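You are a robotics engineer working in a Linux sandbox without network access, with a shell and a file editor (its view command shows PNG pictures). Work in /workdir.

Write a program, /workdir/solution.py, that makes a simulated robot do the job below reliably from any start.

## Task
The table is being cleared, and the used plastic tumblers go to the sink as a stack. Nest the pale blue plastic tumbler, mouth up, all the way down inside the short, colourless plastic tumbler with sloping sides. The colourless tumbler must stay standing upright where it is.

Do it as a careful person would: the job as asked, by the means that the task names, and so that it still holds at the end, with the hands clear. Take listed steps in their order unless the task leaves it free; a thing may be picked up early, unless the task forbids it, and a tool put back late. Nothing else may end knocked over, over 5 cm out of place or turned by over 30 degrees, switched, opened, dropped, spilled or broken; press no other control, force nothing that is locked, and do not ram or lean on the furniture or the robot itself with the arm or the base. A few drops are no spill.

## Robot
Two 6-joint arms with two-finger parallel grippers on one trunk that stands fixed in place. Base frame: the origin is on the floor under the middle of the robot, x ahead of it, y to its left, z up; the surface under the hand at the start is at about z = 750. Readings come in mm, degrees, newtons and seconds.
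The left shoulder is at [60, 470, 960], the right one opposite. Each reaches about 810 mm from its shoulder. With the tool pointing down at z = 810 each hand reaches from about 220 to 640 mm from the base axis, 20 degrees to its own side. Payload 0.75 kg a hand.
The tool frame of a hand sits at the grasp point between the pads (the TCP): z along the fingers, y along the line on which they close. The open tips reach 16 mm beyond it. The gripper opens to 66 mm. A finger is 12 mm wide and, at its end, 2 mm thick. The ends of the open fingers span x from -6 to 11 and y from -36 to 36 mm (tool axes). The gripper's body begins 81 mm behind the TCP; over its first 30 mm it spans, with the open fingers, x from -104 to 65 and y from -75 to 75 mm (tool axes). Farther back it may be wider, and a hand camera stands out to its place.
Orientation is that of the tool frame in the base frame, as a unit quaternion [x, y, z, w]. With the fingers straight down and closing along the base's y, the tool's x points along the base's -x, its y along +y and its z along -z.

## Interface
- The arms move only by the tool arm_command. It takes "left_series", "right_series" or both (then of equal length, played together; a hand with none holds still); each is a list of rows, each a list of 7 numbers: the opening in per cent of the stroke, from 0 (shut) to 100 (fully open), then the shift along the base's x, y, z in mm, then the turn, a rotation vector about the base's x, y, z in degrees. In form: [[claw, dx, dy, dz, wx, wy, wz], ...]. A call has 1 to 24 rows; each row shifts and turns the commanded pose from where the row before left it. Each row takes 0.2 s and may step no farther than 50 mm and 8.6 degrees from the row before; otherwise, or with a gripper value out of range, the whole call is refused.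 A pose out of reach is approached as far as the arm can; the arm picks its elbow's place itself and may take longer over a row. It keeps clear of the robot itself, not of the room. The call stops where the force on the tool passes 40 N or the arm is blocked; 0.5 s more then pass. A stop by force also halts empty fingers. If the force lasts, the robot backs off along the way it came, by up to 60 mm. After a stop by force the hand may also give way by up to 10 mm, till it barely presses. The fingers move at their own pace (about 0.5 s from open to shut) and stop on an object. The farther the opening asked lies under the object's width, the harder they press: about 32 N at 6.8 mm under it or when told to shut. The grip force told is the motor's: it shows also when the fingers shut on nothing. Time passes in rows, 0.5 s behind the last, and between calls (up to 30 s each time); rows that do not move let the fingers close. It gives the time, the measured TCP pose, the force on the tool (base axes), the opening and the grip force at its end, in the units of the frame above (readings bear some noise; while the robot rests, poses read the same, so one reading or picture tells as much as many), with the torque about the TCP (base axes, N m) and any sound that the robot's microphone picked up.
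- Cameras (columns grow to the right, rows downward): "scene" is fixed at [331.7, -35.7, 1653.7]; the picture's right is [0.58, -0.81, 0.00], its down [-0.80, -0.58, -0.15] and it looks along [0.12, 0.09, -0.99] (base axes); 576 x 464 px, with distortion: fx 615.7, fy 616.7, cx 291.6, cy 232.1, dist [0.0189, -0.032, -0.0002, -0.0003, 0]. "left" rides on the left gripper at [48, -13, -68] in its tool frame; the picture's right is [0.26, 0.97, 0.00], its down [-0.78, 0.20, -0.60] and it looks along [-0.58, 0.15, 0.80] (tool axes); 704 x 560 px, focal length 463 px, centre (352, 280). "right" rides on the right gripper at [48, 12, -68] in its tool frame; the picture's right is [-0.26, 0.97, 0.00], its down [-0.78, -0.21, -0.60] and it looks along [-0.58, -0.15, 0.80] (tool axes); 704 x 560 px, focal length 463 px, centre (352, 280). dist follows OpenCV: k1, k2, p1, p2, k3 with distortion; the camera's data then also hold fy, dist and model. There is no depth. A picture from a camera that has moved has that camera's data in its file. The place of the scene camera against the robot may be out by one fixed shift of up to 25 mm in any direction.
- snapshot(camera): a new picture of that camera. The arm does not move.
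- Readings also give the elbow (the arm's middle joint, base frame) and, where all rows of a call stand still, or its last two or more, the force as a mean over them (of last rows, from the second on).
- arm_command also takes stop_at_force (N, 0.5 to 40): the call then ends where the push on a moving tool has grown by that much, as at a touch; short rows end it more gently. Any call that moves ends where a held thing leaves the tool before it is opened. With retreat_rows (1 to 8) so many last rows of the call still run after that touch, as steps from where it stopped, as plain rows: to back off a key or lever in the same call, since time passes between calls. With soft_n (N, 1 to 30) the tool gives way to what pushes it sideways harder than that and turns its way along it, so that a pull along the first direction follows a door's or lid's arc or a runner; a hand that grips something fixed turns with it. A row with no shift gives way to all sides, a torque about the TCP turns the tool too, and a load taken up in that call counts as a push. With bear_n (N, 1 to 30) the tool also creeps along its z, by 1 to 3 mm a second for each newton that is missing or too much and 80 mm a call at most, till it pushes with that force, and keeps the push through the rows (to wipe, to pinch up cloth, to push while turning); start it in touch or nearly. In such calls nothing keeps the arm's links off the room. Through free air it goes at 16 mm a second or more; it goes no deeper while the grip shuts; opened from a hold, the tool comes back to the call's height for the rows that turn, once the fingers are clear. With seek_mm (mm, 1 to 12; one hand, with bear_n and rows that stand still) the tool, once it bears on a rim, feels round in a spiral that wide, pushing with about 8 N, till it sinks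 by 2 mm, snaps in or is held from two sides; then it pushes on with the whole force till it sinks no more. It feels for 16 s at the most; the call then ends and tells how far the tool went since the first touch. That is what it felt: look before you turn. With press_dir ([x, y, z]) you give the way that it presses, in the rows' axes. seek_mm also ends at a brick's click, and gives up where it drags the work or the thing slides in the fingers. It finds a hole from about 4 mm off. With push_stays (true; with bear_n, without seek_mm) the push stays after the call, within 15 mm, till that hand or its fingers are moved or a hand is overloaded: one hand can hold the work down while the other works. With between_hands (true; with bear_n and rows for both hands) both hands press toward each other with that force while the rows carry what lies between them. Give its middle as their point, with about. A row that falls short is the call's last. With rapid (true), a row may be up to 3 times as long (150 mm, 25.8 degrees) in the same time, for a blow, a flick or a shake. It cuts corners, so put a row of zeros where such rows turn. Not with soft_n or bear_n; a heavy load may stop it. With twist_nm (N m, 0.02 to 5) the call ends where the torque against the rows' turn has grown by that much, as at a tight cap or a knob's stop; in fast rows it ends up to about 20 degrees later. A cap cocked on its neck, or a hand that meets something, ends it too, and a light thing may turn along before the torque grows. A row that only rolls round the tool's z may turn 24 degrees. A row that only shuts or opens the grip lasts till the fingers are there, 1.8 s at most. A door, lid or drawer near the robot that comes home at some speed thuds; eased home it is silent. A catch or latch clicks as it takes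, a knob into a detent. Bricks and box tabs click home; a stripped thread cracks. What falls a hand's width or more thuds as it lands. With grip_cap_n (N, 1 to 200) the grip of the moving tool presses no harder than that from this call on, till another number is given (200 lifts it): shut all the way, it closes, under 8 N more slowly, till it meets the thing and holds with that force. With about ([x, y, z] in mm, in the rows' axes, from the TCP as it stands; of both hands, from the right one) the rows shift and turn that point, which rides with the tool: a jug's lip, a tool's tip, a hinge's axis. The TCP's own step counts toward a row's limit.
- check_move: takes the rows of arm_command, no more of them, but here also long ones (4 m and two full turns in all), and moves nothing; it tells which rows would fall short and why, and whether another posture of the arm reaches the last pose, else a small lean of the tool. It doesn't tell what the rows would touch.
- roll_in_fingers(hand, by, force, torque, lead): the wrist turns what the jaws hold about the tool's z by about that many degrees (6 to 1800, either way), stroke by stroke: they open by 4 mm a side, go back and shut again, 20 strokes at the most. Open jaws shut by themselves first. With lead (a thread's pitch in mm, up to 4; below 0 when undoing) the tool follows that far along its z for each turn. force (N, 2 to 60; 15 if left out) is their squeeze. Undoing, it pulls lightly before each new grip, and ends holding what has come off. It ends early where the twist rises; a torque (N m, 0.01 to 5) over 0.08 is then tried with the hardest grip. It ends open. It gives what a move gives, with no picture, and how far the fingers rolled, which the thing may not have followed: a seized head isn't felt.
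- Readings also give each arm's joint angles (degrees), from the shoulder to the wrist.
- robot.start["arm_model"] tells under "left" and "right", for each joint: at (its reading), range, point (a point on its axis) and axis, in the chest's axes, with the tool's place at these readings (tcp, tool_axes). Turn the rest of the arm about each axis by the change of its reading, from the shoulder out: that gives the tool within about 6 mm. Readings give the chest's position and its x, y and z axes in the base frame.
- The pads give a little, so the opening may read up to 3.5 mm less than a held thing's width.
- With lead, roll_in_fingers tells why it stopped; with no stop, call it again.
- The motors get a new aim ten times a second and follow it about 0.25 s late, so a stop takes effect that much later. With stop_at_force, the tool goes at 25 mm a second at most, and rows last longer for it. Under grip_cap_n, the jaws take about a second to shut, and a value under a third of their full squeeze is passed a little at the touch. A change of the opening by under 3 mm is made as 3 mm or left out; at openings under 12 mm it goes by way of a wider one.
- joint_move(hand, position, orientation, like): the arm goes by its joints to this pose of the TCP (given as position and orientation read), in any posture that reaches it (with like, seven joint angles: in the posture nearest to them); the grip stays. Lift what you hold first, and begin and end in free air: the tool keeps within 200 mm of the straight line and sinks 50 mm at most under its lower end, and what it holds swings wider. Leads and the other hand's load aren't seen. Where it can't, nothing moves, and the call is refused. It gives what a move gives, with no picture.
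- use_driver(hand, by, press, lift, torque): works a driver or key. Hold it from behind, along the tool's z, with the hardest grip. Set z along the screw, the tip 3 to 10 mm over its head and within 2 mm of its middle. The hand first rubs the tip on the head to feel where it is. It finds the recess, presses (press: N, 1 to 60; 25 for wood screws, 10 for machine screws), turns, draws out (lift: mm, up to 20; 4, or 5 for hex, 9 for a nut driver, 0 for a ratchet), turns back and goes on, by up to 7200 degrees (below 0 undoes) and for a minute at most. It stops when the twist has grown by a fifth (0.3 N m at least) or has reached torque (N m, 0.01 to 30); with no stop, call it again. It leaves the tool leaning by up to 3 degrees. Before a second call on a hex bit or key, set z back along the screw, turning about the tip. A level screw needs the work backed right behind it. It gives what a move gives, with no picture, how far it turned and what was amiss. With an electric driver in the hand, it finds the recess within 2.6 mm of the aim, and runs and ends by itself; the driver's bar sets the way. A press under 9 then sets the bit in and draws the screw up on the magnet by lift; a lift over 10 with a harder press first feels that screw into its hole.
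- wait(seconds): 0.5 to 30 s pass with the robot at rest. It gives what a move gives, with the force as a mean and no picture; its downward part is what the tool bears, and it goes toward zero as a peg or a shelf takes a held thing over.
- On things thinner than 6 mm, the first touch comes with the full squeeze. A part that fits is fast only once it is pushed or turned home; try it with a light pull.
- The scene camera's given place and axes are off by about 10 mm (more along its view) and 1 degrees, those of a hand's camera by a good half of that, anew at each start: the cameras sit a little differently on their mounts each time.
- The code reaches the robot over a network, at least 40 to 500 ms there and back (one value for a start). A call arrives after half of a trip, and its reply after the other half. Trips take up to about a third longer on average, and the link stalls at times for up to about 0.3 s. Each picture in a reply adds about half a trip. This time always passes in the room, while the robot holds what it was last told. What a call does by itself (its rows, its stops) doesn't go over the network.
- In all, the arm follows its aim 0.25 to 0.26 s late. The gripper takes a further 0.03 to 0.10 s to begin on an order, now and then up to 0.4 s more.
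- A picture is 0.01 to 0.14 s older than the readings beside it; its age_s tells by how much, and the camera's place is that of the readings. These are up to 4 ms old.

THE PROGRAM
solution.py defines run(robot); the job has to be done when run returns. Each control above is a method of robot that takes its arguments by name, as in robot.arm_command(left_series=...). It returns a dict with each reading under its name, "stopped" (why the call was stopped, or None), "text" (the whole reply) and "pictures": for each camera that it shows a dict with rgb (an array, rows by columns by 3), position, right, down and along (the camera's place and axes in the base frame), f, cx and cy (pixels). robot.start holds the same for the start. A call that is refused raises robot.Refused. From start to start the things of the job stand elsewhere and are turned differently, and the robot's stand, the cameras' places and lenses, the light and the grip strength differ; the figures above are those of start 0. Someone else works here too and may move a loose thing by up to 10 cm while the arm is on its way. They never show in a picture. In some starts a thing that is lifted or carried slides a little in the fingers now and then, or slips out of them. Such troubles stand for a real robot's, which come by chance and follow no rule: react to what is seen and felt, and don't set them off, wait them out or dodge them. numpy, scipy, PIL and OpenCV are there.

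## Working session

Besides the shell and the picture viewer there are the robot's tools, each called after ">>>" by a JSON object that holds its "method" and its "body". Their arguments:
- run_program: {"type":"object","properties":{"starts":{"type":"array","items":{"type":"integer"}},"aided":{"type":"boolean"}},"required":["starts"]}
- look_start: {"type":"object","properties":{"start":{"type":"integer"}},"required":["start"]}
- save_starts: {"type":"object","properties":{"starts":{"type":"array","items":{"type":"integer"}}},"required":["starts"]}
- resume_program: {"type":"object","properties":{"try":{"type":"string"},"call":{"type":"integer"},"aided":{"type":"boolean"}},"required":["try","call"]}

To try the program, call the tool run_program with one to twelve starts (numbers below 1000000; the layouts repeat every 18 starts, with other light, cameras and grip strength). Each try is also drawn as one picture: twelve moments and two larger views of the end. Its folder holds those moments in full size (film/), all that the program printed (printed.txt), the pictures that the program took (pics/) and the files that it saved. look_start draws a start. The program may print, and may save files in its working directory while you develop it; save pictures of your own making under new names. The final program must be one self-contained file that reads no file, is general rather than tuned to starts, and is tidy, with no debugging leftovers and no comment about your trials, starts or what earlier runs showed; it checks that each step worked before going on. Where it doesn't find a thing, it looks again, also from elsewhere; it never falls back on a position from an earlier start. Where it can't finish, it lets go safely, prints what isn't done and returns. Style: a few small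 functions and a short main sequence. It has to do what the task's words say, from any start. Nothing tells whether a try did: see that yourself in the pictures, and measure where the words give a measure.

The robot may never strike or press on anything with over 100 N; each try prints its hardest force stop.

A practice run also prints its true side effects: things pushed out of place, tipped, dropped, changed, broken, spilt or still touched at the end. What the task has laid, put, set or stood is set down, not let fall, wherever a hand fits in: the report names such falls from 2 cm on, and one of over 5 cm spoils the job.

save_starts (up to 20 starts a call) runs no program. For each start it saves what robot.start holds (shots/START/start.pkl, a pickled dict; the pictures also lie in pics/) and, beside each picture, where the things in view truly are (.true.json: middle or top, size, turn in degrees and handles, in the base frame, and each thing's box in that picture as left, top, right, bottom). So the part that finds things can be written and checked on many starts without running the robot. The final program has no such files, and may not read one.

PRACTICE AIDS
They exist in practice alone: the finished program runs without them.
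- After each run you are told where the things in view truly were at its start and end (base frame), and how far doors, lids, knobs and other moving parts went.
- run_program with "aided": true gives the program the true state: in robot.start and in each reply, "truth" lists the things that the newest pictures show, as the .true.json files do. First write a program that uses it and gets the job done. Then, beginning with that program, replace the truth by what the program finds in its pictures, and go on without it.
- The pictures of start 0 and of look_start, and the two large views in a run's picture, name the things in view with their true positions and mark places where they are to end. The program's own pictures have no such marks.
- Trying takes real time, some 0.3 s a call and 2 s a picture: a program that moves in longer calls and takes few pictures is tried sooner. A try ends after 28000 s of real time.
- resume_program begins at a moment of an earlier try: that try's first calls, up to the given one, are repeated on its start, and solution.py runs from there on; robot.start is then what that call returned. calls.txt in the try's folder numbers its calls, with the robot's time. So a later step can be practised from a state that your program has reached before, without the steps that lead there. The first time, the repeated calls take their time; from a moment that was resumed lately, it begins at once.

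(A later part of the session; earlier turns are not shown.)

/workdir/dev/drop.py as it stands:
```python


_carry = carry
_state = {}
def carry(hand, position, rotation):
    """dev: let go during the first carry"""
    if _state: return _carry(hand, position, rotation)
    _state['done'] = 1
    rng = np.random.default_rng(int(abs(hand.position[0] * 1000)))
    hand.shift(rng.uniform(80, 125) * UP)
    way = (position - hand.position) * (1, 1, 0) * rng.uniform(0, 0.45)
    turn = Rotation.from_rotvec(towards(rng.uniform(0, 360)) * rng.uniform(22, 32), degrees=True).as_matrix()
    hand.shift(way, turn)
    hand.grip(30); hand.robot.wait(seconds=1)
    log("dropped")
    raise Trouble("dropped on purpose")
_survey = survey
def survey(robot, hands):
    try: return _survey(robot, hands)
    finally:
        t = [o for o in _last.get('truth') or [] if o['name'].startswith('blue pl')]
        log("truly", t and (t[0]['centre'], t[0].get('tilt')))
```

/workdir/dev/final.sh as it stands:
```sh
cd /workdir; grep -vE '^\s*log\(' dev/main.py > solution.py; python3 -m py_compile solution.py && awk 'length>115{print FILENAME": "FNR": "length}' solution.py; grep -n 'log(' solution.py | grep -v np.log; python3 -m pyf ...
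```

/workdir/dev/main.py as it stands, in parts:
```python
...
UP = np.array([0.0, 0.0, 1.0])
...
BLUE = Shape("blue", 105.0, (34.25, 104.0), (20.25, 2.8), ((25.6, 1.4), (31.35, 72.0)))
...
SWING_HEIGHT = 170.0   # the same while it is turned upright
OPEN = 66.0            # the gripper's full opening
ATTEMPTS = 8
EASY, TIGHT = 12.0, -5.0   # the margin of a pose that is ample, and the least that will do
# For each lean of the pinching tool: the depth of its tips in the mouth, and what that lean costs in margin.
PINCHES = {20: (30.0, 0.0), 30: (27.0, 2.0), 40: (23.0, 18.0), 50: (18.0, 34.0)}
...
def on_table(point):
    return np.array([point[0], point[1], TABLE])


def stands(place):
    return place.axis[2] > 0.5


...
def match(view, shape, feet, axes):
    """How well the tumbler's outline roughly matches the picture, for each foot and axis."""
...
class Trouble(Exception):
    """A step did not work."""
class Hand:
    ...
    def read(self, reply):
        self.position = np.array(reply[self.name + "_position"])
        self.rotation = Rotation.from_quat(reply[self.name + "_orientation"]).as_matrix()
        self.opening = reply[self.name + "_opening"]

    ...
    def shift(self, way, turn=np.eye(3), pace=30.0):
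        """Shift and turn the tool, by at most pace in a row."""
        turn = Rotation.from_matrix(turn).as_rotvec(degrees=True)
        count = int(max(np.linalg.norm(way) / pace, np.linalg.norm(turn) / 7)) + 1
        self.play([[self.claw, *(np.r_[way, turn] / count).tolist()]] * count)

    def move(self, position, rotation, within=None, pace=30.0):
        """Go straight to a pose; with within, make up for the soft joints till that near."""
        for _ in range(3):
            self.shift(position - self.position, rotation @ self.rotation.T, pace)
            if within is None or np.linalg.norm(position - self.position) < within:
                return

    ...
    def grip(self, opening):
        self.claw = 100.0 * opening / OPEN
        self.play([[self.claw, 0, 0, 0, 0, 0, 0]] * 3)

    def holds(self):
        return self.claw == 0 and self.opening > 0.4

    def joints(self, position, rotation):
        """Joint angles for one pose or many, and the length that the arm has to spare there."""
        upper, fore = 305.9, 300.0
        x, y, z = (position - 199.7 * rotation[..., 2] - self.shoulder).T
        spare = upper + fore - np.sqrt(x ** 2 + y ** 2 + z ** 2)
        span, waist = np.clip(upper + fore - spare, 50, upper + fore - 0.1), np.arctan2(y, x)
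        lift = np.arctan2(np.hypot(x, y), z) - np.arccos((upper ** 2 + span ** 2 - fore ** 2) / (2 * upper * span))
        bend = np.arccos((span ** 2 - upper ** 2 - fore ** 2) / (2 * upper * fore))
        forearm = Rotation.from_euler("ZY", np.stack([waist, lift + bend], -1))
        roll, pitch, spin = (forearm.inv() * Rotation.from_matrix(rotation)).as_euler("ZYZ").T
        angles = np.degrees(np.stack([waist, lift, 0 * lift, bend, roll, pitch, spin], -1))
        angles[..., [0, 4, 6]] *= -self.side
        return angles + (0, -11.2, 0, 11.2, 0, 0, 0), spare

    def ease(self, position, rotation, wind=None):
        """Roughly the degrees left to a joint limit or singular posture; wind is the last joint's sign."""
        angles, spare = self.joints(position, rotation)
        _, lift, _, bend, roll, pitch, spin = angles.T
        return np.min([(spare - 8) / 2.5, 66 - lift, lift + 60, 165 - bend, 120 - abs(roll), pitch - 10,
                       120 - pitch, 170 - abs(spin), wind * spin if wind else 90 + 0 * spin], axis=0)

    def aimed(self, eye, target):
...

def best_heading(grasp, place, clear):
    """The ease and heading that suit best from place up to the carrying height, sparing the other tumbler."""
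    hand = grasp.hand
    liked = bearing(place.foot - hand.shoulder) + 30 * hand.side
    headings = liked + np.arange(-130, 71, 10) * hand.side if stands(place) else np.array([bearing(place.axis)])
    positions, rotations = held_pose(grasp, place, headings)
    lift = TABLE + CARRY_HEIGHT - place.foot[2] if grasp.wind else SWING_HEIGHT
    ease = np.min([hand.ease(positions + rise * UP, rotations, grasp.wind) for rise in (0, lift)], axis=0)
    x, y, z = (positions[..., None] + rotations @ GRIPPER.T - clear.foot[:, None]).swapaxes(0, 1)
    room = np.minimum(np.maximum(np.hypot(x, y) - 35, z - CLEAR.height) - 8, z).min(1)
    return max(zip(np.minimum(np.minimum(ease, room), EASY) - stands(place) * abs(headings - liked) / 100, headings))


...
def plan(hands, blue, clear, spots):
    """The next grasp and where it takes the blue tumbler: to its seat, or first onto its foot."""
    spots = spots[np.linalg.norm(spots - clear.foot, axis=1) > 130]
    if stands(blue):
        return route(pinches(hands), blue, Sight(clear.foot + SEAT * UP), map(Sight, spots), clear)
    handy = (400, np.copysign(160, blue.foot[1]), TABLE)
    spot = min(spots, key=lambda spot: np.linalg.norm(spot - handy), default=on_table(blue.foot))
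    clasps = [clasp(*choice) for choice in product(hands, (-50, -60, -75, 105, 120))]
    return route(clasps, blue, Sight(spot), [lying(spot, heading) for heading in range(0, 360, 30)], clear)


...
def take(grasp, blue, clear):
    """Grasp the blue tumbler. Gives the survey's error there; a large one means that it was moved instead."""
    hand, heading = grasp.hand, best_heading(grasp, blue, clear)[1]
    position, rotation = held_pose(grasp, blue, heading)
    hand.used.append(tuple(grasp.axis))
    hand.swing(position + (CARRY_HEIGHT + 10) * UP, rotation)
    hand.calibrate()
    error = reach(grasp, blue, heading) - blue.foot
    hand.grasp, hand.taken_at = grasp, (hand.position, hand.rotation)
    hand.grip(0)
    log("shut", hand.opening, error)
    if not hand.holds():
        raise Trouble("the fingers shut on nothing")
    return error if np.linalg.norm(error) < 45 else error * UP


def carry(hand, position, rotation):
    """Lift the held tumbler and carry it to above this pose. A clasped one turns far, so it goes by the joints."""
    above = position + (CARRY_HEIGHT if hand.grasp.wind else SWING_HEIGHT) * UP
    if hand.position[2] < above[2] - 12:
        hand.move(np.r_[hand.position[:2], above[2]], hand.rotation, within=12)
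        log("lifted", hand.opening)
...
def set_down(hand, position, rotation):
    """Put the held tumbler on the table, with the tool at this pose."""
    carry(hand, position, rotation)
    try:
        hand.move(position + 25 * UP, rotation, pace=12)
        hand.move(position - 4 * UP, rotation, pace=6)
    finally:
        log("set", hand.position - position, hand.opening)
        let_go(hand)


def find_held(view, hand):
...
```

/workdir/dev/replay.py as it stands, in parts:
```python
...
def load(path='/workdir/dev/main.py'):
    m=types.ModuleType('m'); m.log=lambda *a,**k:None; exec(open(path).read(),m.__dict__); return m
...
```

```bash
cd /workdir && grep -A2 "REFUSED" runs/*/log.txt | cut -c1-170 | head -70
```

```text
runs/017_start12/log.txt:65@177.7 REFUSED joint_move it found no way there; nothing moved 
runs/017_start12/log.txt-65@177.7 TROUBLE a move of the right hand was refused: it found no way there; nothing moved 
runs/017_start12/log.txt-68@180.5 carried 55.2 
--
runs/017_start12/log.txt:89@219.4 REFUSED joint_move it found no way there; nothing moved 
runs/017_start12/log.txt-89@219.4 TROUBLE a move of the right hand was refused: it found no way there; nothing moved 
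runs/017_start12/log.txt-91@221.2 carried 54.8 
--
runs/017_start12/log.txt:112@260.4 REFUSED joint_move it found no way there; nothing moved 
runs/017_start12/log.txt-112@260.4 TROUBLE a move of the right hand was refused: it found no way there; nothing moved 
runs/017_start12/log.txt-114@262.3 carried 54.8 
--
runs/017_start12/log.txt:135@301.1 REFUSED joint_move it found no way there; nothing moved 
runs/017_start12/log.txt-135@301.1 TROUBLE a move of the right hand was refused: it found no way there; nothing moved 
runs/017_start12/log.txt-137@302.9 carried 55.2 
--
runs/017_start12/log.txt:158@341.2 REFUSED joint_move it found no way there; nothing moved 
runs/017_start12/log.txt-158@341.2 TROUBLE a move of the right hand was refused: it found no way there; nothing moved 
runs/017_start12/log.txt-160@343.0 carried 54.6 
--
runs/017_start4/log.txt:39@59.0 REFUSED joint_move it found no way there; nothing moved 
runs/017_start4/log.txt-39@59.0 TROUBLE a move of the left hand was refused: it found no way there; nothing moved 
runs/017_start4/log.txt:39@59.0 REFUSED joint_move it found no way there; nothing moved 
runs/017_start4/log.txt-39@59.0 TROUBLE a move of the left hand was refused: it found no way there; nothing moved 
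runs/017_start4/log.txt-40@None fallen [463.0 -17.4 753.8] [-0.54 0.83 0.12] 0.64 0.03 
--
runs/017_start4/log.txt:45@74.9 REFUSED joint_move it found no way there; nothing moved 
runs/017_start4/log.txt-45@74.9 TROUBLE a move of the left hand was refused: it found no way there; nothing moved 
runs/017_start4/log.txt-46@None fallen [323.5 130.8 814.0] [0.42 -0.90 0.15] 0.65 0.02 
--
runs/017_start4/log.txt:46@None REFUSED joint_move it found no way there; nothing moved 
runs/017_start4/log.txt-46@None TROUBLE a move of the left hand was refused: it found no way there; nothing moved 
runs/017_start4/log.txt:46@None REFUSED joint_move it found no way there; nothing moved 
runs/017_start4/log.txt-46@None TROUBLE a move of the left hand was refused: it found no way there; nothing moved 
runs/017_start4/log.txt-47@None fallen [360.1 3.3 758.3] [0.98 0.20 0.09] 0.61 0.02 
--
runs/017_start4/log.txt:47@None REFUSED joint_move it found no way there; nothing moved 
runs/017_start4/log.txt-47@None TROUBLE a move of the left hand was refused: it found no way there; nothing moved 
runs/017_start4/log.txt:47@None REFUSED joint_move it found no way there; nothing moved 
runs/017_start4/log.txt-47@None TROUBLE a move of the left hand was refused: it found no way there; nothing moved 
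runs/017_start4/log.txt-48@None fallen [413.4 -20.7 747.7] [0.52 -0.83 0.18] 0.61 0.14 
--
runs/017_start4/log.txt:53@108.0 REFUSED joint_move it found no way there; nothing moved 
runs/017_start4/log.txt-53@108.0 TROUBLE a move of the left hand was refused: it found no way there; nothing moved 
runs/017_start4/log.txt-54@None fallen [413.5 -27.9 713.1] [0.50 -0.85 0.18] 0.67 0.13 
--
runs/017_start4/log.txt:59@122.3 REFUSED joint_move it found no way there; nothing moved 
runs/017_start4/log.txt-59@122.3 TROUBLE a move of the left hand was refused: it found no way there; nothing moved 
runs/017_start4/log.txt-60@None fallen [412.8 -27.0 723.5] [0.52 -0.82 0.25] 0.74 0.11 
--
runs/017_start4/log.txt:65@137.5 REFUSED joint_move it found no way there; nothing moved 
runs/017_start4/log.txt-65@137.5 TROUBLE a move of the left hand was refused: it found no way there; nothing moved 
--
runs/017_start5/log.txt:36@55.5 REFUSED joint_move it found no way there; nothing moved 
runs/017_start5/log.txt-36@55.5 TROUBLE a move of the left hand was refused: it found no way there; nothing moved 
runs/017_start5/log.txt-39@57.9 lifted 56.7 
runs/017_start5/log.txt:39@57.9 REFUSED joint_move it found no way there; nothing moved 
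runs/017_start5/log.txt-39@57.9 TROUBLE a move of the left hand was refused: it found no way there; nothing moved 
runs/017_start5/log.txt-40@None fallen [309.8 42.8 776.4] [0.50 0.86 0.11] 0.57 0.32 
runs/017_start5/log.txt:40@None REFUSED joint_move it found no way there; nothing moved 
runs/017_start5/log.txt-40@None truly ([381.0, -40.0, 958.0] 86) 
runs/017_start5/log.txt-40@None TROUBLE a move of the left hand was refused: it found no way there; nothing moved 
--
runs/017_start5/log.txt:43@71.1 REFUSED joint_move it found no way there; nothing moved 
runs/017_start5/log.txt-43@71.1 TROUBLE a move of the left hand was refused: it found no way there; nothing moved 
runs/017_start5/log.txt-44@None fallen [307.2 51.4 767.7] [0.50 0.85 0.16] 0.63 0.32 
--
runs/017_start5/log.txt:48@86.9 REFUSED joint_move it found no way there; nothing moved 
runs/017_start5/log.txt-48@86.9 TROUBLE a move of the left hand was refused: it found no way there; nothing moved 
runs/017_start5/log.txt-49@None fallen [197.1 -73.5 791.9] [0.00 -1.00 0.06] 0.56 0.13 
```

```bash
cd /workdir && cat > dev/short_all.py <<'EOF'
import pickle, glob, numpy as np
res = []
for f in sorted(glob.glob('runs/02[0-7]*/calls.pkl')) + sorted(glob.glob('runs/01[6-9]*/calls.pkl')):
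    c = pickle.load(open(f,'rb')); pos = {}
    for i,(n,k,o) in enumerate(c):
        for h in ('left','right'):
            rows = k.get(h+'_series')
            if rows and h in pos and not o.get('stopped'):
                way = np.array(rows)[:,1:4].sum(0)
                miss = np.array(o[h+'_position']) - pos[h] - way
                res.append((np.linalg.norm(miss), f.split('/')[1], i+1, way.round(), miss.round(), 'out of reach' in o['text']))
            if h+'_position' in o: pos[h] = np.array(o[h+'_position'])
res.sort(key=lambda r: -r[0])
print(len(res))
for r in res[:30]: print(round(r[0]), *r[1:])
EOF
python3 dev/short_all.py
```

```text
3307
254 027_start39 42 [ 167. -115. -158.] [-165.  114.  157.] True
204 027_start39 40 [ 167. -118.  -14.] [-167.  117.   14.] True
203 027_start39 41 [ 167. -117.  -14.] [-167.  115.   13.] True
201 017_start4 38 [  0.   0. 241.] [  -4.    5. -201.] True
186 027_start39 38 [ 195. -137.   -0.] [-152.  107.   14.] True
180 018_start33 38 [ -30.  -87. -160.] [ 27.  83. 157.] True
140 027_start39 43 [ 86. -59. -97.] [-85.  57.  95.] True
133 018_start33 39 [ -19.  -57. -128.] [ 16.  56. 120.] True
133 017_start6 46 [  0.   0. 142.] [  -1.   -2. -133.] True
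129 017_start6 96 [  0.   0. 128.] [  -1.   -3. -128.] True
127 027_start39 44 [ 79. -54. -89.] [-78.  54.  85.] True
122 017_start6 121 [  0.   0. 123.] [  -1.   -2. -122.] True
118 017_start6 196 [  0.   0. 118.] [  -0.   -1. -118.] True
117 017_start6 146 [  0.   0. 118.] [  -1.   -3. -117.] True
116 017_start5 69 [  0.   0. 241.] [   0.   -1. -116.] True
116 017_start5 70 [  0.   1. 116.] [   0.   -1. -116.] True
115 017_start5 71 [  0.   1. 116.] [  -2.    2. -115.] True
115 017_start6 171 [  0.   0. 115.] [  -0.   -1. -115.] True
113 026_start20 42 [  0.   0. 105.] [  -2.    2. -113.] True
113 017_start6 71 [  0.   0. 114.] [  -1.   -2. -113.] True
104 027_start38 82 [ 0.  0. 87.] [  -4.   -3. -104.] True
95 018_start33 36 [-32. -91. -15.] [31. 88. 16.] True
94 018_start33 34 [ -42. -114.    0.] [31. 87. 16.] True
93 018_start33 37 [-31. -88. -16.] [30. 87. 15.] True
89 018_start32 177 [-87.  -9.  23.] [ 85.   8. -24.] True
89 026_start2 36 [ 0.  0. 86.] [ -3.   3. -89.] True
87 026_start56 36 [ 0.  0. 97.] [ -3.   2. -86.] True
85 027_start49 41 [-70.  52.  23.] [ 69. -44. -22.] True
82 018_start32 142 [-87.  -4.  23.] [ 78.   2. -25.] True
77 026_start128 42 [ 0.  0. 73.] [ -2.   2. -77.] True
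```

```bash
cd /workdir && cp dev/main.py dev/main_b.py && python3 - <<'EOF'
s = open('dev/main.py').read()
def rep(a, b):
    global s
    assert s.count(a) == 1, (s.count(a), a)
    s = s.replace(a, b)

rep('''OPEN = 66.0            # the gripper's full opening
''', '''OPEN = 66.0            # the gripper's full opening
WRIST = 199.7          # from the wrist to the grasp point
ASTRAY = 45.0          # a hand that ends this far from its aim has not got there
''')
rep('x, y, z = (position - 199.7 * rotation[..., 2] - self.shoulder).T', 'x, y, z = (position - WRIST * rotation[..., 2] - self.shoulder).T')
rep('''        """Roughly the degrees left to a joint limit or singular posture; wind is the last joint's sign."""
        angles, spare = self.joints(position, rotation)
        _, lift, _, bend, roll, pitch, spin = angles.T
        return np.min([(spare - 8) / 2.5, 66 - lift, lift + 60, 165 - bend, 120 - abs(roll), pitch - 10,
                       120 - pitch, 170 - abs(spin), wind * spin if wind else 90 + 0 * spin], axis=0)
''', '''        """Roughly the degrees left to a joint limit, a singular posture or the body; wind is the last joint's sign."""
        angles, spare = self.joints(position, rotation)
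        _, lift, _, bend, roll, pitch, spin = angles.T
        x, _, z = (position - WRIST * rotation[..., 2]).T
        return np.min([(spare - 8) / 2.5, 66 - lift, lift + 60, 165 - bend, 120 - abs(roll), pitch - 10,
                       120 - pitch, 170 - abs(spin), wind * spin if wind else 90 + 0 * spin,
                       np.maximum(x - 190, z - 925)], axis=0)
''')
rep('''def best_heading(grasp, place, clear):
    """The ease and heading that suit best from place up to the carrying height, sparing the other tumbler."""
''', '''def way_out(grasp, rotation):
    """How the opened fingers draw back: up out of the mouth, or from around the body the way that they lie."""
    return 90 * (UP if grasp.wind else -rotation[..., 2])


def best_heading(grasp, place, clear):
    """The ease and heading that suit best at place, above it and on the way out, sparing the other tumbler."""
''')
rep('''    ease = np.min([hand.ease(positions + rise * UP, rotations, grasp.wind) for rise in (0, lift)], axis=0)
''', '''    ways = 0, lift * UP, way_out(grasp, rotations)
    ease = np.min([hand.ease(positions + way, rotations, grasp.wind) for way in ways], axis=0)
''')
rep('''    spots = spots[np.linalg.norm(spots - clear.foot, axis=1) > 130]
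    if stands(blue):
''', '''    spots = np.r_[spots, [on_table(blue.foot + BLUE.height / 2 * blue.axis)]]
    spots = spots[np.linalg.norm(spots - clear.foot, axis=1) > 130]
    if stands(blue):
''')
rep('''    if not hand.holds():
        raise Trouble("the blue tumbler slipped out of the fingers")


def let_go(hand):
    """Open and draw back: up out of the mouth, or from around the body the way that the fingers lie."""
    hand.grip(24 if hand.grasp.wind else OPEN)
    hand.shift(90 * (UP if hand.grasp.wind else -hand.rotation[:, 2]), pace=15)
''', '''    if not hand.holds():
        raise Trouble("the blue tumbler slipped out of the fingers")
    if np.linalg.norm(above - hand.position) > ASTRAY:
        raise Trouble("the blue tumbler was not brought above its place")


def let_go(hand):
    hand.grip(24 if hand.grasp.wind else OPEN)
    hand.shift(way_out(hand.grasp, hand.rotation), pace=15)
''')
rep('''    try:
        hand.move(position + 25 * UP, rotation, pace=12)
        hand.move(position - 4 * UP, rotation, pace=6)
    finally:
        log("set", hand.position - position, hand.opening)
        let_go(hand)
''', '''    with suppress(Trouble):   # it may touch down early
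        hand.move(position + 25 * UP, rotation, pace=12)
        hand.move(position - 4 * UP, rotation, pace=6)
    log("set", hand.position - position, hand.opening)
    if np.linalg.norm(position - hand.position) > ASTRAY:
        raise Trouble("the blue tumbler did not get down to the table")
    let_go(hand)
''')
open('dev/main.py', 'w').write(s)
EOF
grep -n "\.ease(" dev/main.py; ls dev; cat dev/final.sh
python3 - <<'EOF'
# how near did earlier carries get to their aim?
import pickle, glob, re, numpy as np
res=[]
for f in glob.glob('/workdir/runs/02[0-7]*/log.txt'):
    c = pickle.load(open(f.replace('log.txt','calls.pkl'),'rb'))
    for l in open(f):
        m = re.match(r'(\d+)@\S+ carried', l)
        if m:
            i=int(m[1])-1; n,k,o=c[i]
            h='left' if 'left_series' in k else 'right'
            way=np.array(k[h+'_series'])[:,1:4].sum(0)
            res.append((round(np.linalg.norm(np.array(o[h+'_position'])-np.array(c[i-1][2][h+'_position'])-way)), f.split('/')[-2]))
print(len(res), sorted(res)[::-1][:10])
EOF
```

```text
510:    ease = np.min([hand.ease(positions + way, rotations, grasp.wind) for way in ways], axis=0)
566:        ease = min(watcher.ease(*pose), (eye[0] - 200) / 4, apart, (125 - apart) / 2, EASY)
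back.py
brief.py
build.sh
calib.py
calib2.py
doubt.py
drop.py
ev.py
exp1.py
exp2.py
exp3.py
exp_base.py
final.sh
final_a.py
final_b.py
fing.py
hook.py
knock.py
l30.py
low.py
main.py
main_b.py
main_v1.py
main_v2.py
main_v3.py
mont.py
moved.py
null.py
press.py
probe.py
replay.py
sc.py
short.py
short_all.py
show.py
sum.py
t1.py
t10.py
t11.py
t12.py
t2.py
t3.py
t4.py
t5.py
t6.py
t7.py
t8.py
t9.py
vision.py
cd /workdir; grep -vE '^\s*log\(' dev/main.py > solution.py; python3 -m py_compile solution.py && awk 'length>115{print FILENAME": "FNR": "length}' solution.py; grep -n 'log(' solution.py | grep -v np.log; python3 -m pyflakes solution.py 2>/dev/null; wc -l solution.py
88 [(203, '027_start39'), (15, '026_start128'), (14, '027_start49'), (14, '026_start74'), (14, '023_start211'), (14, '022_start204'), (13, '026_start92'), (13, '026_start56'), (13, '025_start11'), (13, '023_start226')]
```

```bash
cd /workdir && cat dev/main.py dev/drop.py dev/hook.py > solution.py && python3 -m py_compile solution.py && echo ok
```

```text
ok
```

>>> {"method": "run_program", "body": {"starts": [39,49,32,33,36,38,42,45,46,48,52,53], "aided": true}}

```text
start 39: the program ran to its end; ended at 193 s after 110 calls; force stops 0; side effects: none; picture: runs/029_start39/film.png
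truly, at the start (base frame, mm): blue plastic tumbler middle [411.0, 166.0, 803.0], turned -56.0 degrees; short plastic tumbler middle [320.0, -45.0, 793.0], turned -178.0 degrees; rice crumb middle [507.0, -232.0, 753.0], turned 120.0 degrees; dish rag middle [619.0, 214.0, 753.0], its own corners [[520.0, 320.0, 754.0], [602.0, 72.0, 754.0], [712.0, 109.0, 755.0], [634.0, 354.0, 753.0]], 99% lying open
truly, at the end (base frame, mm): blue plastic tumbler middle [320.0, -46.0, 835.0], turned 38.0 degrees; short plastic tumbler middle [320.0, -46.0, 793.0], turned -178.0 degrees; rice crumb middle [500.0, -298.0, 753.0], turned 50.0 degrees; rice crumb middle [512.0, -276.0, 753.0], turned -90.0 degrees; rice crumb middle [540.0, -252.0, 753.0], turned -20.0 degrees; rice crumb middle [572.0, -264.0, 753.0], turned -170.0 degrees
Trouble: dropped on purpose.
Done: the blue tumbler sits all the way down in the colourless one.

start 49: the program ran to its end; ended at 73 s after 56 calls; force stops 0; side effects: none; picture: runs/029_start49/film.png
truly, at the start (base frame, mm): blue plastic tumbler middle [474.0, 275.0, 803.0], turned -90.0 degrees; short plastic tumbler middle [344.0, -8.0, 793.0], turned -7.0 degrees; rice crumb middle [557.0, -132.0, 753.0], turned 120.0 degrees; rice crumb middle [562.0, -176.0, 753.0], turned -90.0 degrees; rice crumb middle [550.0, -198.0, 753.0], turned 50.0 degrees; rice crumb middle [590.0, -152.0, 753.0], turned -20.0 degrees
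truly, at the end (base frame, mm): blue plastic tumbler middle [344.0, -9.0, 835.0], turned -136.0 degrees; short plastic tumbler middle [344.0, -9.0, 793.0], turned -7.0 degrees; rice crumb middle [550.0, -198.0, 753.0], turned 50.0 degrees
Trouble: dropped on purpose.
Done: the blue tumbler sits all the way down in the colourless one.

start 32: the program ran to its end; ended at 183 s after 108 calls; force stops 0; side effects: none; picture: runs/029_start32/film.png
truly, at the start (base frame, mm): blue plastic tumbler middle [300.0, 204.0, 803.0], turned -177.0 degrees; short plastic tumbler middle [267.0, -141.0, 793.0], turned -148.0 degrees; rice crumb middle [507.0, -182.0, 753.0], turned 120.0 degrees; rice crumb middle [512.0, -226.0, 753.0], turned -90.0 degrees; rice crumb middle [500.0, -248.0, 753.0], turned 50.0 degrees; rice crumb middle [540.0, -202.0, 753.0], turned -20.0 degrees; rice crumb middle [572.0, -214.0, 753.0], turned -170.0 degrees; dish rag middle [619.0, 264.0, 753.0], its own corners [[520.0, 370.0, 754.0], [602.0, 122.0, 754.0], [712.0, 159.0, 755.0], [634.0, 404.0, 753.0]], 99% lying open
truly, at the end (base frame, mm): blue plastic tumbler middle [268.0, -139.0, 835.0], turned -105.0 degrees; short plastic tumbler middle [268.0, -139.0, 793.0], turned -148.0 degrees; rice crumb middle [500.0, -248.0, 753.0], turned 50.0 degrees; rice crumb middle [512.0, -226.0, 753.0], turned -90.0 degrees; rice crumb middle [507.0, -182.0, 753.0], turned 120.0 degrees; rice crumb middle [540.0, -202.0, 753.0], turned -20.0 degrees; rice crumb middle [572.0, -214.0, 753.0], turned -170.0 degrees
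Trouble: dropped on purpose.
Done: the blue tumbler sits all the way down in the colourless one.

start 33: the program ran to its end; ended at 89 s after 27 calls; force stops 0; side effects: beaker tipped; picture: runs/029_start33/film.png
truly, at the start (base frame, mm): blue plastic tumbler middle [439.0, 159.0, 803.0], turned 176.0 degrees; short plastic tumbler middle [465.0, -65.0, 793.0], turned -64.0 degrees; rice crumb middle [507.0, -232.0, 753.0], turned 120.0 degrees; rice crumb middle [512.0, -276.0, 753.0], turned -90.0 degrees; rice crumb middle [540.0, -252.0, 753.0], turned -20.0 degrees; rice crumb middle [500.0, -298.0, 753.0], turned 50.0 degrees; rice crumb middle [572.0, -264.0, 753.0], turned -170.0 degrees; dish rag middle [619.0, 214.0, 753.0], its own corners [[520.0, 320.0, 754.0], [602.0, 72.0, 754.0], [712.0, 109.0, 755.0], [634.0, 354.0, 753.0]], 99% lying open
truly, at the end (base frame, mm): blue plastic tumbler middle [532.0, 50.0, 780.0], turned -127.0 degrees; short plastic tumbler middle [465.0, -65.0, 793.0], turned -64.0 degrees; rice crumb middle [500.0, -298.0, 753.0], turned 50.0 degrees; rice crumb middle [512.0, -276.0, 753.0], turned -90.0 degrees; rice crumb middle [507.0, -232.0, 753.0], turned 120.0 degrees; rice crumb middle [540.0, -252.0, 753.0], turned -20.0 degrees; rice crumb middle [572.0, -264.0, 753.0], turned -170.0 degrees
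Trouble: dropped on purpose.
Trouble: the tumblers are out of reach.
Trouble: the tumblers are out of reach.
Trouble: the tumblers are out of reach.
Trouble: the tumblers are out of reach.
Trouble: the tumblers are out of reach.
Trouble: the tumblers are out of reach.
Trouble: the tumblers are out of reach.
Not done: the blue tumbler is not seen to sit all the way down in the colourless one.

start 36: the program ran to its end; ended at 116 s after 82 calls; force stops 0; side effects: none; picture: runs/029_start36/film.png
truly, at the start (base frame, mm): blue plastic tumbler middle [510.0, 181.0, 803.0], turned -12.0 degrees; short plastic tumbler middle [543.0, -73.0, 793.0], turned 19.0 degrees; rice crumb middle [607.0, -232.0, 753.0], turned 120.0 degrees; rice crumb middle [612.0, -276.0, 753.0], turned -90.0 degrees; rice crumb middle [600.0, -298.0, 753.0], turned 50.0 degrees; rice crumb middle [640.0, -252.0, 753.0], turned -20.0 degrees
truly, at the end (base frame, mm): blue plastic tumbler middle [541.0, -70.0, 835.0], turned -53.0 degrees; short plastic tumbler middle [541.0, -70.0, 793.0], turned 18.0 degrees; rice crumb middle [600.0, -298.0, 753.0], turned 50.0 degrees
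Trouble: dropped on purpose.
Done: the blue tumbler sits all the way down in the colourless one.

start 38: the program ran to its end; ended at 241 s after 178 calls; force stops 3, the hardest at 40 N; side effects: none; picture: runs/029_start38/film.png
truly, at the start (base frame, mm): blue plastic tumbler middle [393.0, 159.0, 803.0], turned 131.0 degrees; short plastic tumbler middle [558.0, 10.0, 793.0], turned 5.0 degrees; dish rag middle [719.0, 314.0, 753.0], its own corners [[620.0, 420.0, 754.0], [702.0, 172.0, 754.0], [812.0, 209.0, 755.0], [734.0, 454.0, 753.0]], 99% lying open
truly, at the end (base frame, mm): blue plastic tumbler middle [560.0, 7.0, 835.0], turned -31.0 degrees; short plastic tumbler middle [561.0, 6.0, 793.0], turned 5.0 degrees
Trouble: dropped on purpose.
Trouble: the blue tumbler did not get down to the table.
Trouble: the blue tumbler did not go into the mouth.
Done: the blue tumbler sits all the way down in the colourless one.

start 42: the program ran to its end; ended at 78 s after 62 calls; force stops 0; side effects: none; picture: runs/029_start42/film.png
truly, at the start (base frame, mm): blue plastic tumbler middle [246.0, 44.0, 803.0], turned 94.0 degrees; short plastic tumbler middle [434.0, 26.0, 793.0], turned 171.0 degrees; rice crumb middle [507.0, -182.0, 753.0], turned 120.0 degrees; rice crumb middle [512.0, -226.0, 753.0], turned -90.0 degrees; rice crumb middle [500.0, -248.0, 753.0], turned 50.0 degrees; rice crumb middle [540.0, -202.0, 753.0], turned -20.0 degrees; rice crumb middle [572.0, -214.0, 753.0], turned -170.0 degrees
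truly, at the end (base frame, mm): blue plastic tumbler middle [434.0, 26.0, 835.0], turned 73.0 degrees; short plastic tumbler middle [434.0, 26.0, 793.0], turned 171.0 degrees; rice crumb middle [500.0, -248.0, 753.0], turned 50.0 degrees; rice crumb middle [512.0, -226.0, 753.0], turned -90.0 degrees; rice crumb middle [507.0, -182.0, 753.0], turned 120.0 degrees; rice crumb middle [540.0, -202.0, 753.0], turned -20.0 degrees; rice crumb middle [572.0, -214.0, 753.0], turned -170.0 degrees
Trouble: dropped on purpose.
Done: the blue tumbler sits all the way down in the colourless one.

start 45: the program ran to its end; ended at 92 s after 65 calls; force stops 0; side effects: none; picture: runs/029_start45/film.png
truly, at the start (base frame, mm): blue plastic tumbler middle [278.0, 130.0, 803.0], turned -117.0 degrees; short plastic tumbler middle [280.0, -112.0, 793.0], turned 73.0 degrees; rice crumb middle [507.0, -182.0, 753.0], turned 120.0 degrees; dish rag middle [619.0, 264.0, 753.0], its own corners [[520.0, 370.0, 754.0], [602.0, 122.0, 754.0], [712.0, 159.0, 755.0], [634.0, 404.0, 753.0]], 99% lying open; rice crumb middle [512.0, -226.0, 753.0], turned -90.0 degrees; rice crumb middle [500.0, -248.0, 753.0], turned 50.0 degrees; rice crumb middle [540.0, -202.0, 753.0], turned -20.0 degrees
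truly, at the end (base frame, mm): blue plastic tumbler middle [281.0, -112.0, 836.0], turned -123.0 degrees; short plastic tumbler middle [281.0, -111.0, 793.0], turned 73.0 degrees; rice crumb middle [512.0, -226.0, 753.0], turned -90.0 degrees; rice crumb middle [507.0, -182.0, 753.0], turned 120.0 degrees; rice crumb middle [540.0, -202.0, 753.0], turned -20.0 degrees; rice crumb middle [572.0, -214.0, 753.0], turned -170.0 degrees
Trouble: dropped on purpose.
Done: the blue tumbler sits all the way down in the colourless one.

start 46: the program ran to its end; ended at 113 s after 80 calls; force stops 0; side effects: none; picture: runs/029_start46/film.png
truly, at the start (base frame, mm): blue plastic tumbler middle [550.0, 90.0, 803.0], turned -145.0 degrees; short plastic tumbler middle [419.0, -188.0, 793.0], turned -105.0 degrees
truly, at the end (base frame, mm): blue plastic tumbler middle [419.0, -189.0, 835.0], turned -176.0 degrees; short plastic tumbler middle [419.0, -189.0, 793.0], turned -106.0 degrees; rice crumb middle [600.0, -298.0, 753.0], turned 50.0 degrees
Trouble: dropped on purpose.
Done: the blue tumbler sits all the way down in the colourless one.

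start 48: the program ran to its end; ended at 147 s after 101 calls; force stops 0; side effects: none; picture: runs/029_start48/film.png
truly, at the start (base frame, mm): blue plastic tumbler middle [469.0, -7.0, 803.0], turned -82.0 degrees; short plastic tumbler middle [331.0, -129.0, 793.0], turned 2.0 degrees
truly, at the end (base frame, mm): blue plastic tumbler middle [331.0, -127.0, 835.0], turned 74.0 degrees; short plastic tumbler middle [331.0, -127.0, 793.0], turned 2.0 degrees; rice crumb middle [550.0, -298.0, 753.0], turned 50.0 degrees; rice crumb middle [562.0, -276.0, 753.0], turned -90.0 degrees; rice crumb middle [557.0, -232.0, 753.0], turned 120.0 degrees; rice crumb middle [590.0, -252.0, 753.0], turned -20.0 degrees
Trouble: dropped on purpose.
Done: the blue tumbler sits all the way down in the colourless one.

start 52: the program ran to its end; ended at 151 s after 85 calls; force stops 0; side effects: none; picture: runs/029_start52/film.png
truly, at the start (base frame, mm): blue plastic tumbler middle [526.0, 88.0, 803.0], turned -168.0 degrees; short plastic tumbler middle [383.0, -37.0, 793.0], turned 78.0 degrees; rice crumb middle [607.0, -182.0, 753.0], turned 120.0 degrees; rice crumb middle [600.0, -248.0, 753.0], turned 50.0 degrees; rice crumb middle [612.0, -226.0, 753.0], turned -90.0 degrees; rice crumb middle [640.0, -202.0, 753.0], turned -20.0 degrees
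truly, at the end (base frame, mm): blue plastic tumbler middle [383.0, -39.0, 835.0], turned -9.0 degrees; short plastic tumbler middle [383.0, -39.0, 793.0], turned 77.0 degrees
Trouble: dropped on purpose.
Done: the blue tumbler sits all the way down in the colourless one.

start 53: the program ran to its end; ended at 254 s after 162 calls; force stops 1, the hardest at 40 N; side effects: none; picture: runs/029_start53/film.png
truly, at the start (base frame, mm): blue plastic tumbler middle [447.0, 63.0, 803.0], turned -125.0 degrees; short plastic tumbler middle [396.0, -213.0, 793.0], turned 150.0 degrees; rice crumb middle [550.0, -248.0, 753.0], turned 50.0 degrees; rice crumb middle [557.0, -182.0, 753.0], turned 120.0 degrees; rice crumb middle [562.0, -226.0, 753.0], turned -90.0 degrees; rice crumb middle [590.0, -202.0, 753.0], turned -20.0 degrees; rice crumb middle [622.0, -214.0, 753.0], turned -170.0 degrees; dirty spoon middle [730.0, -311.0, 766.0], turned 0.0 degrees
truly, at the end (base frame, mm): blue plastic tumbler middle [396.0, -213.0, 835.0], turned 141.0 degrees; short plastic tumbler middle [396.0, -213.0, 793.0], turned 149.0 degrees; rice crumb middle [550.0, -248.0, 753.0], turned 50.0 degrees; rice crumb middle [562.0, -226.0, 753.0], turned -90.0 degrees; rice crumb middle [557.0, -182.0, 753.0], turned 120.0 degrees
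Trouble: dropped on purpose.
Trouble: the blue tumbler was not brought above its place.
Trouble: the blue tumbler was not brought above its place.
Trouble: the left hand was stopped: stopped in row 7 (left hand): the force on the tool passed its limit at 40 N (the readings are from after the stop) (hand on the robot's body); the commanded pose is now the measured one.
Done: the blue tumbler sits all the way down in the colourless one.
```

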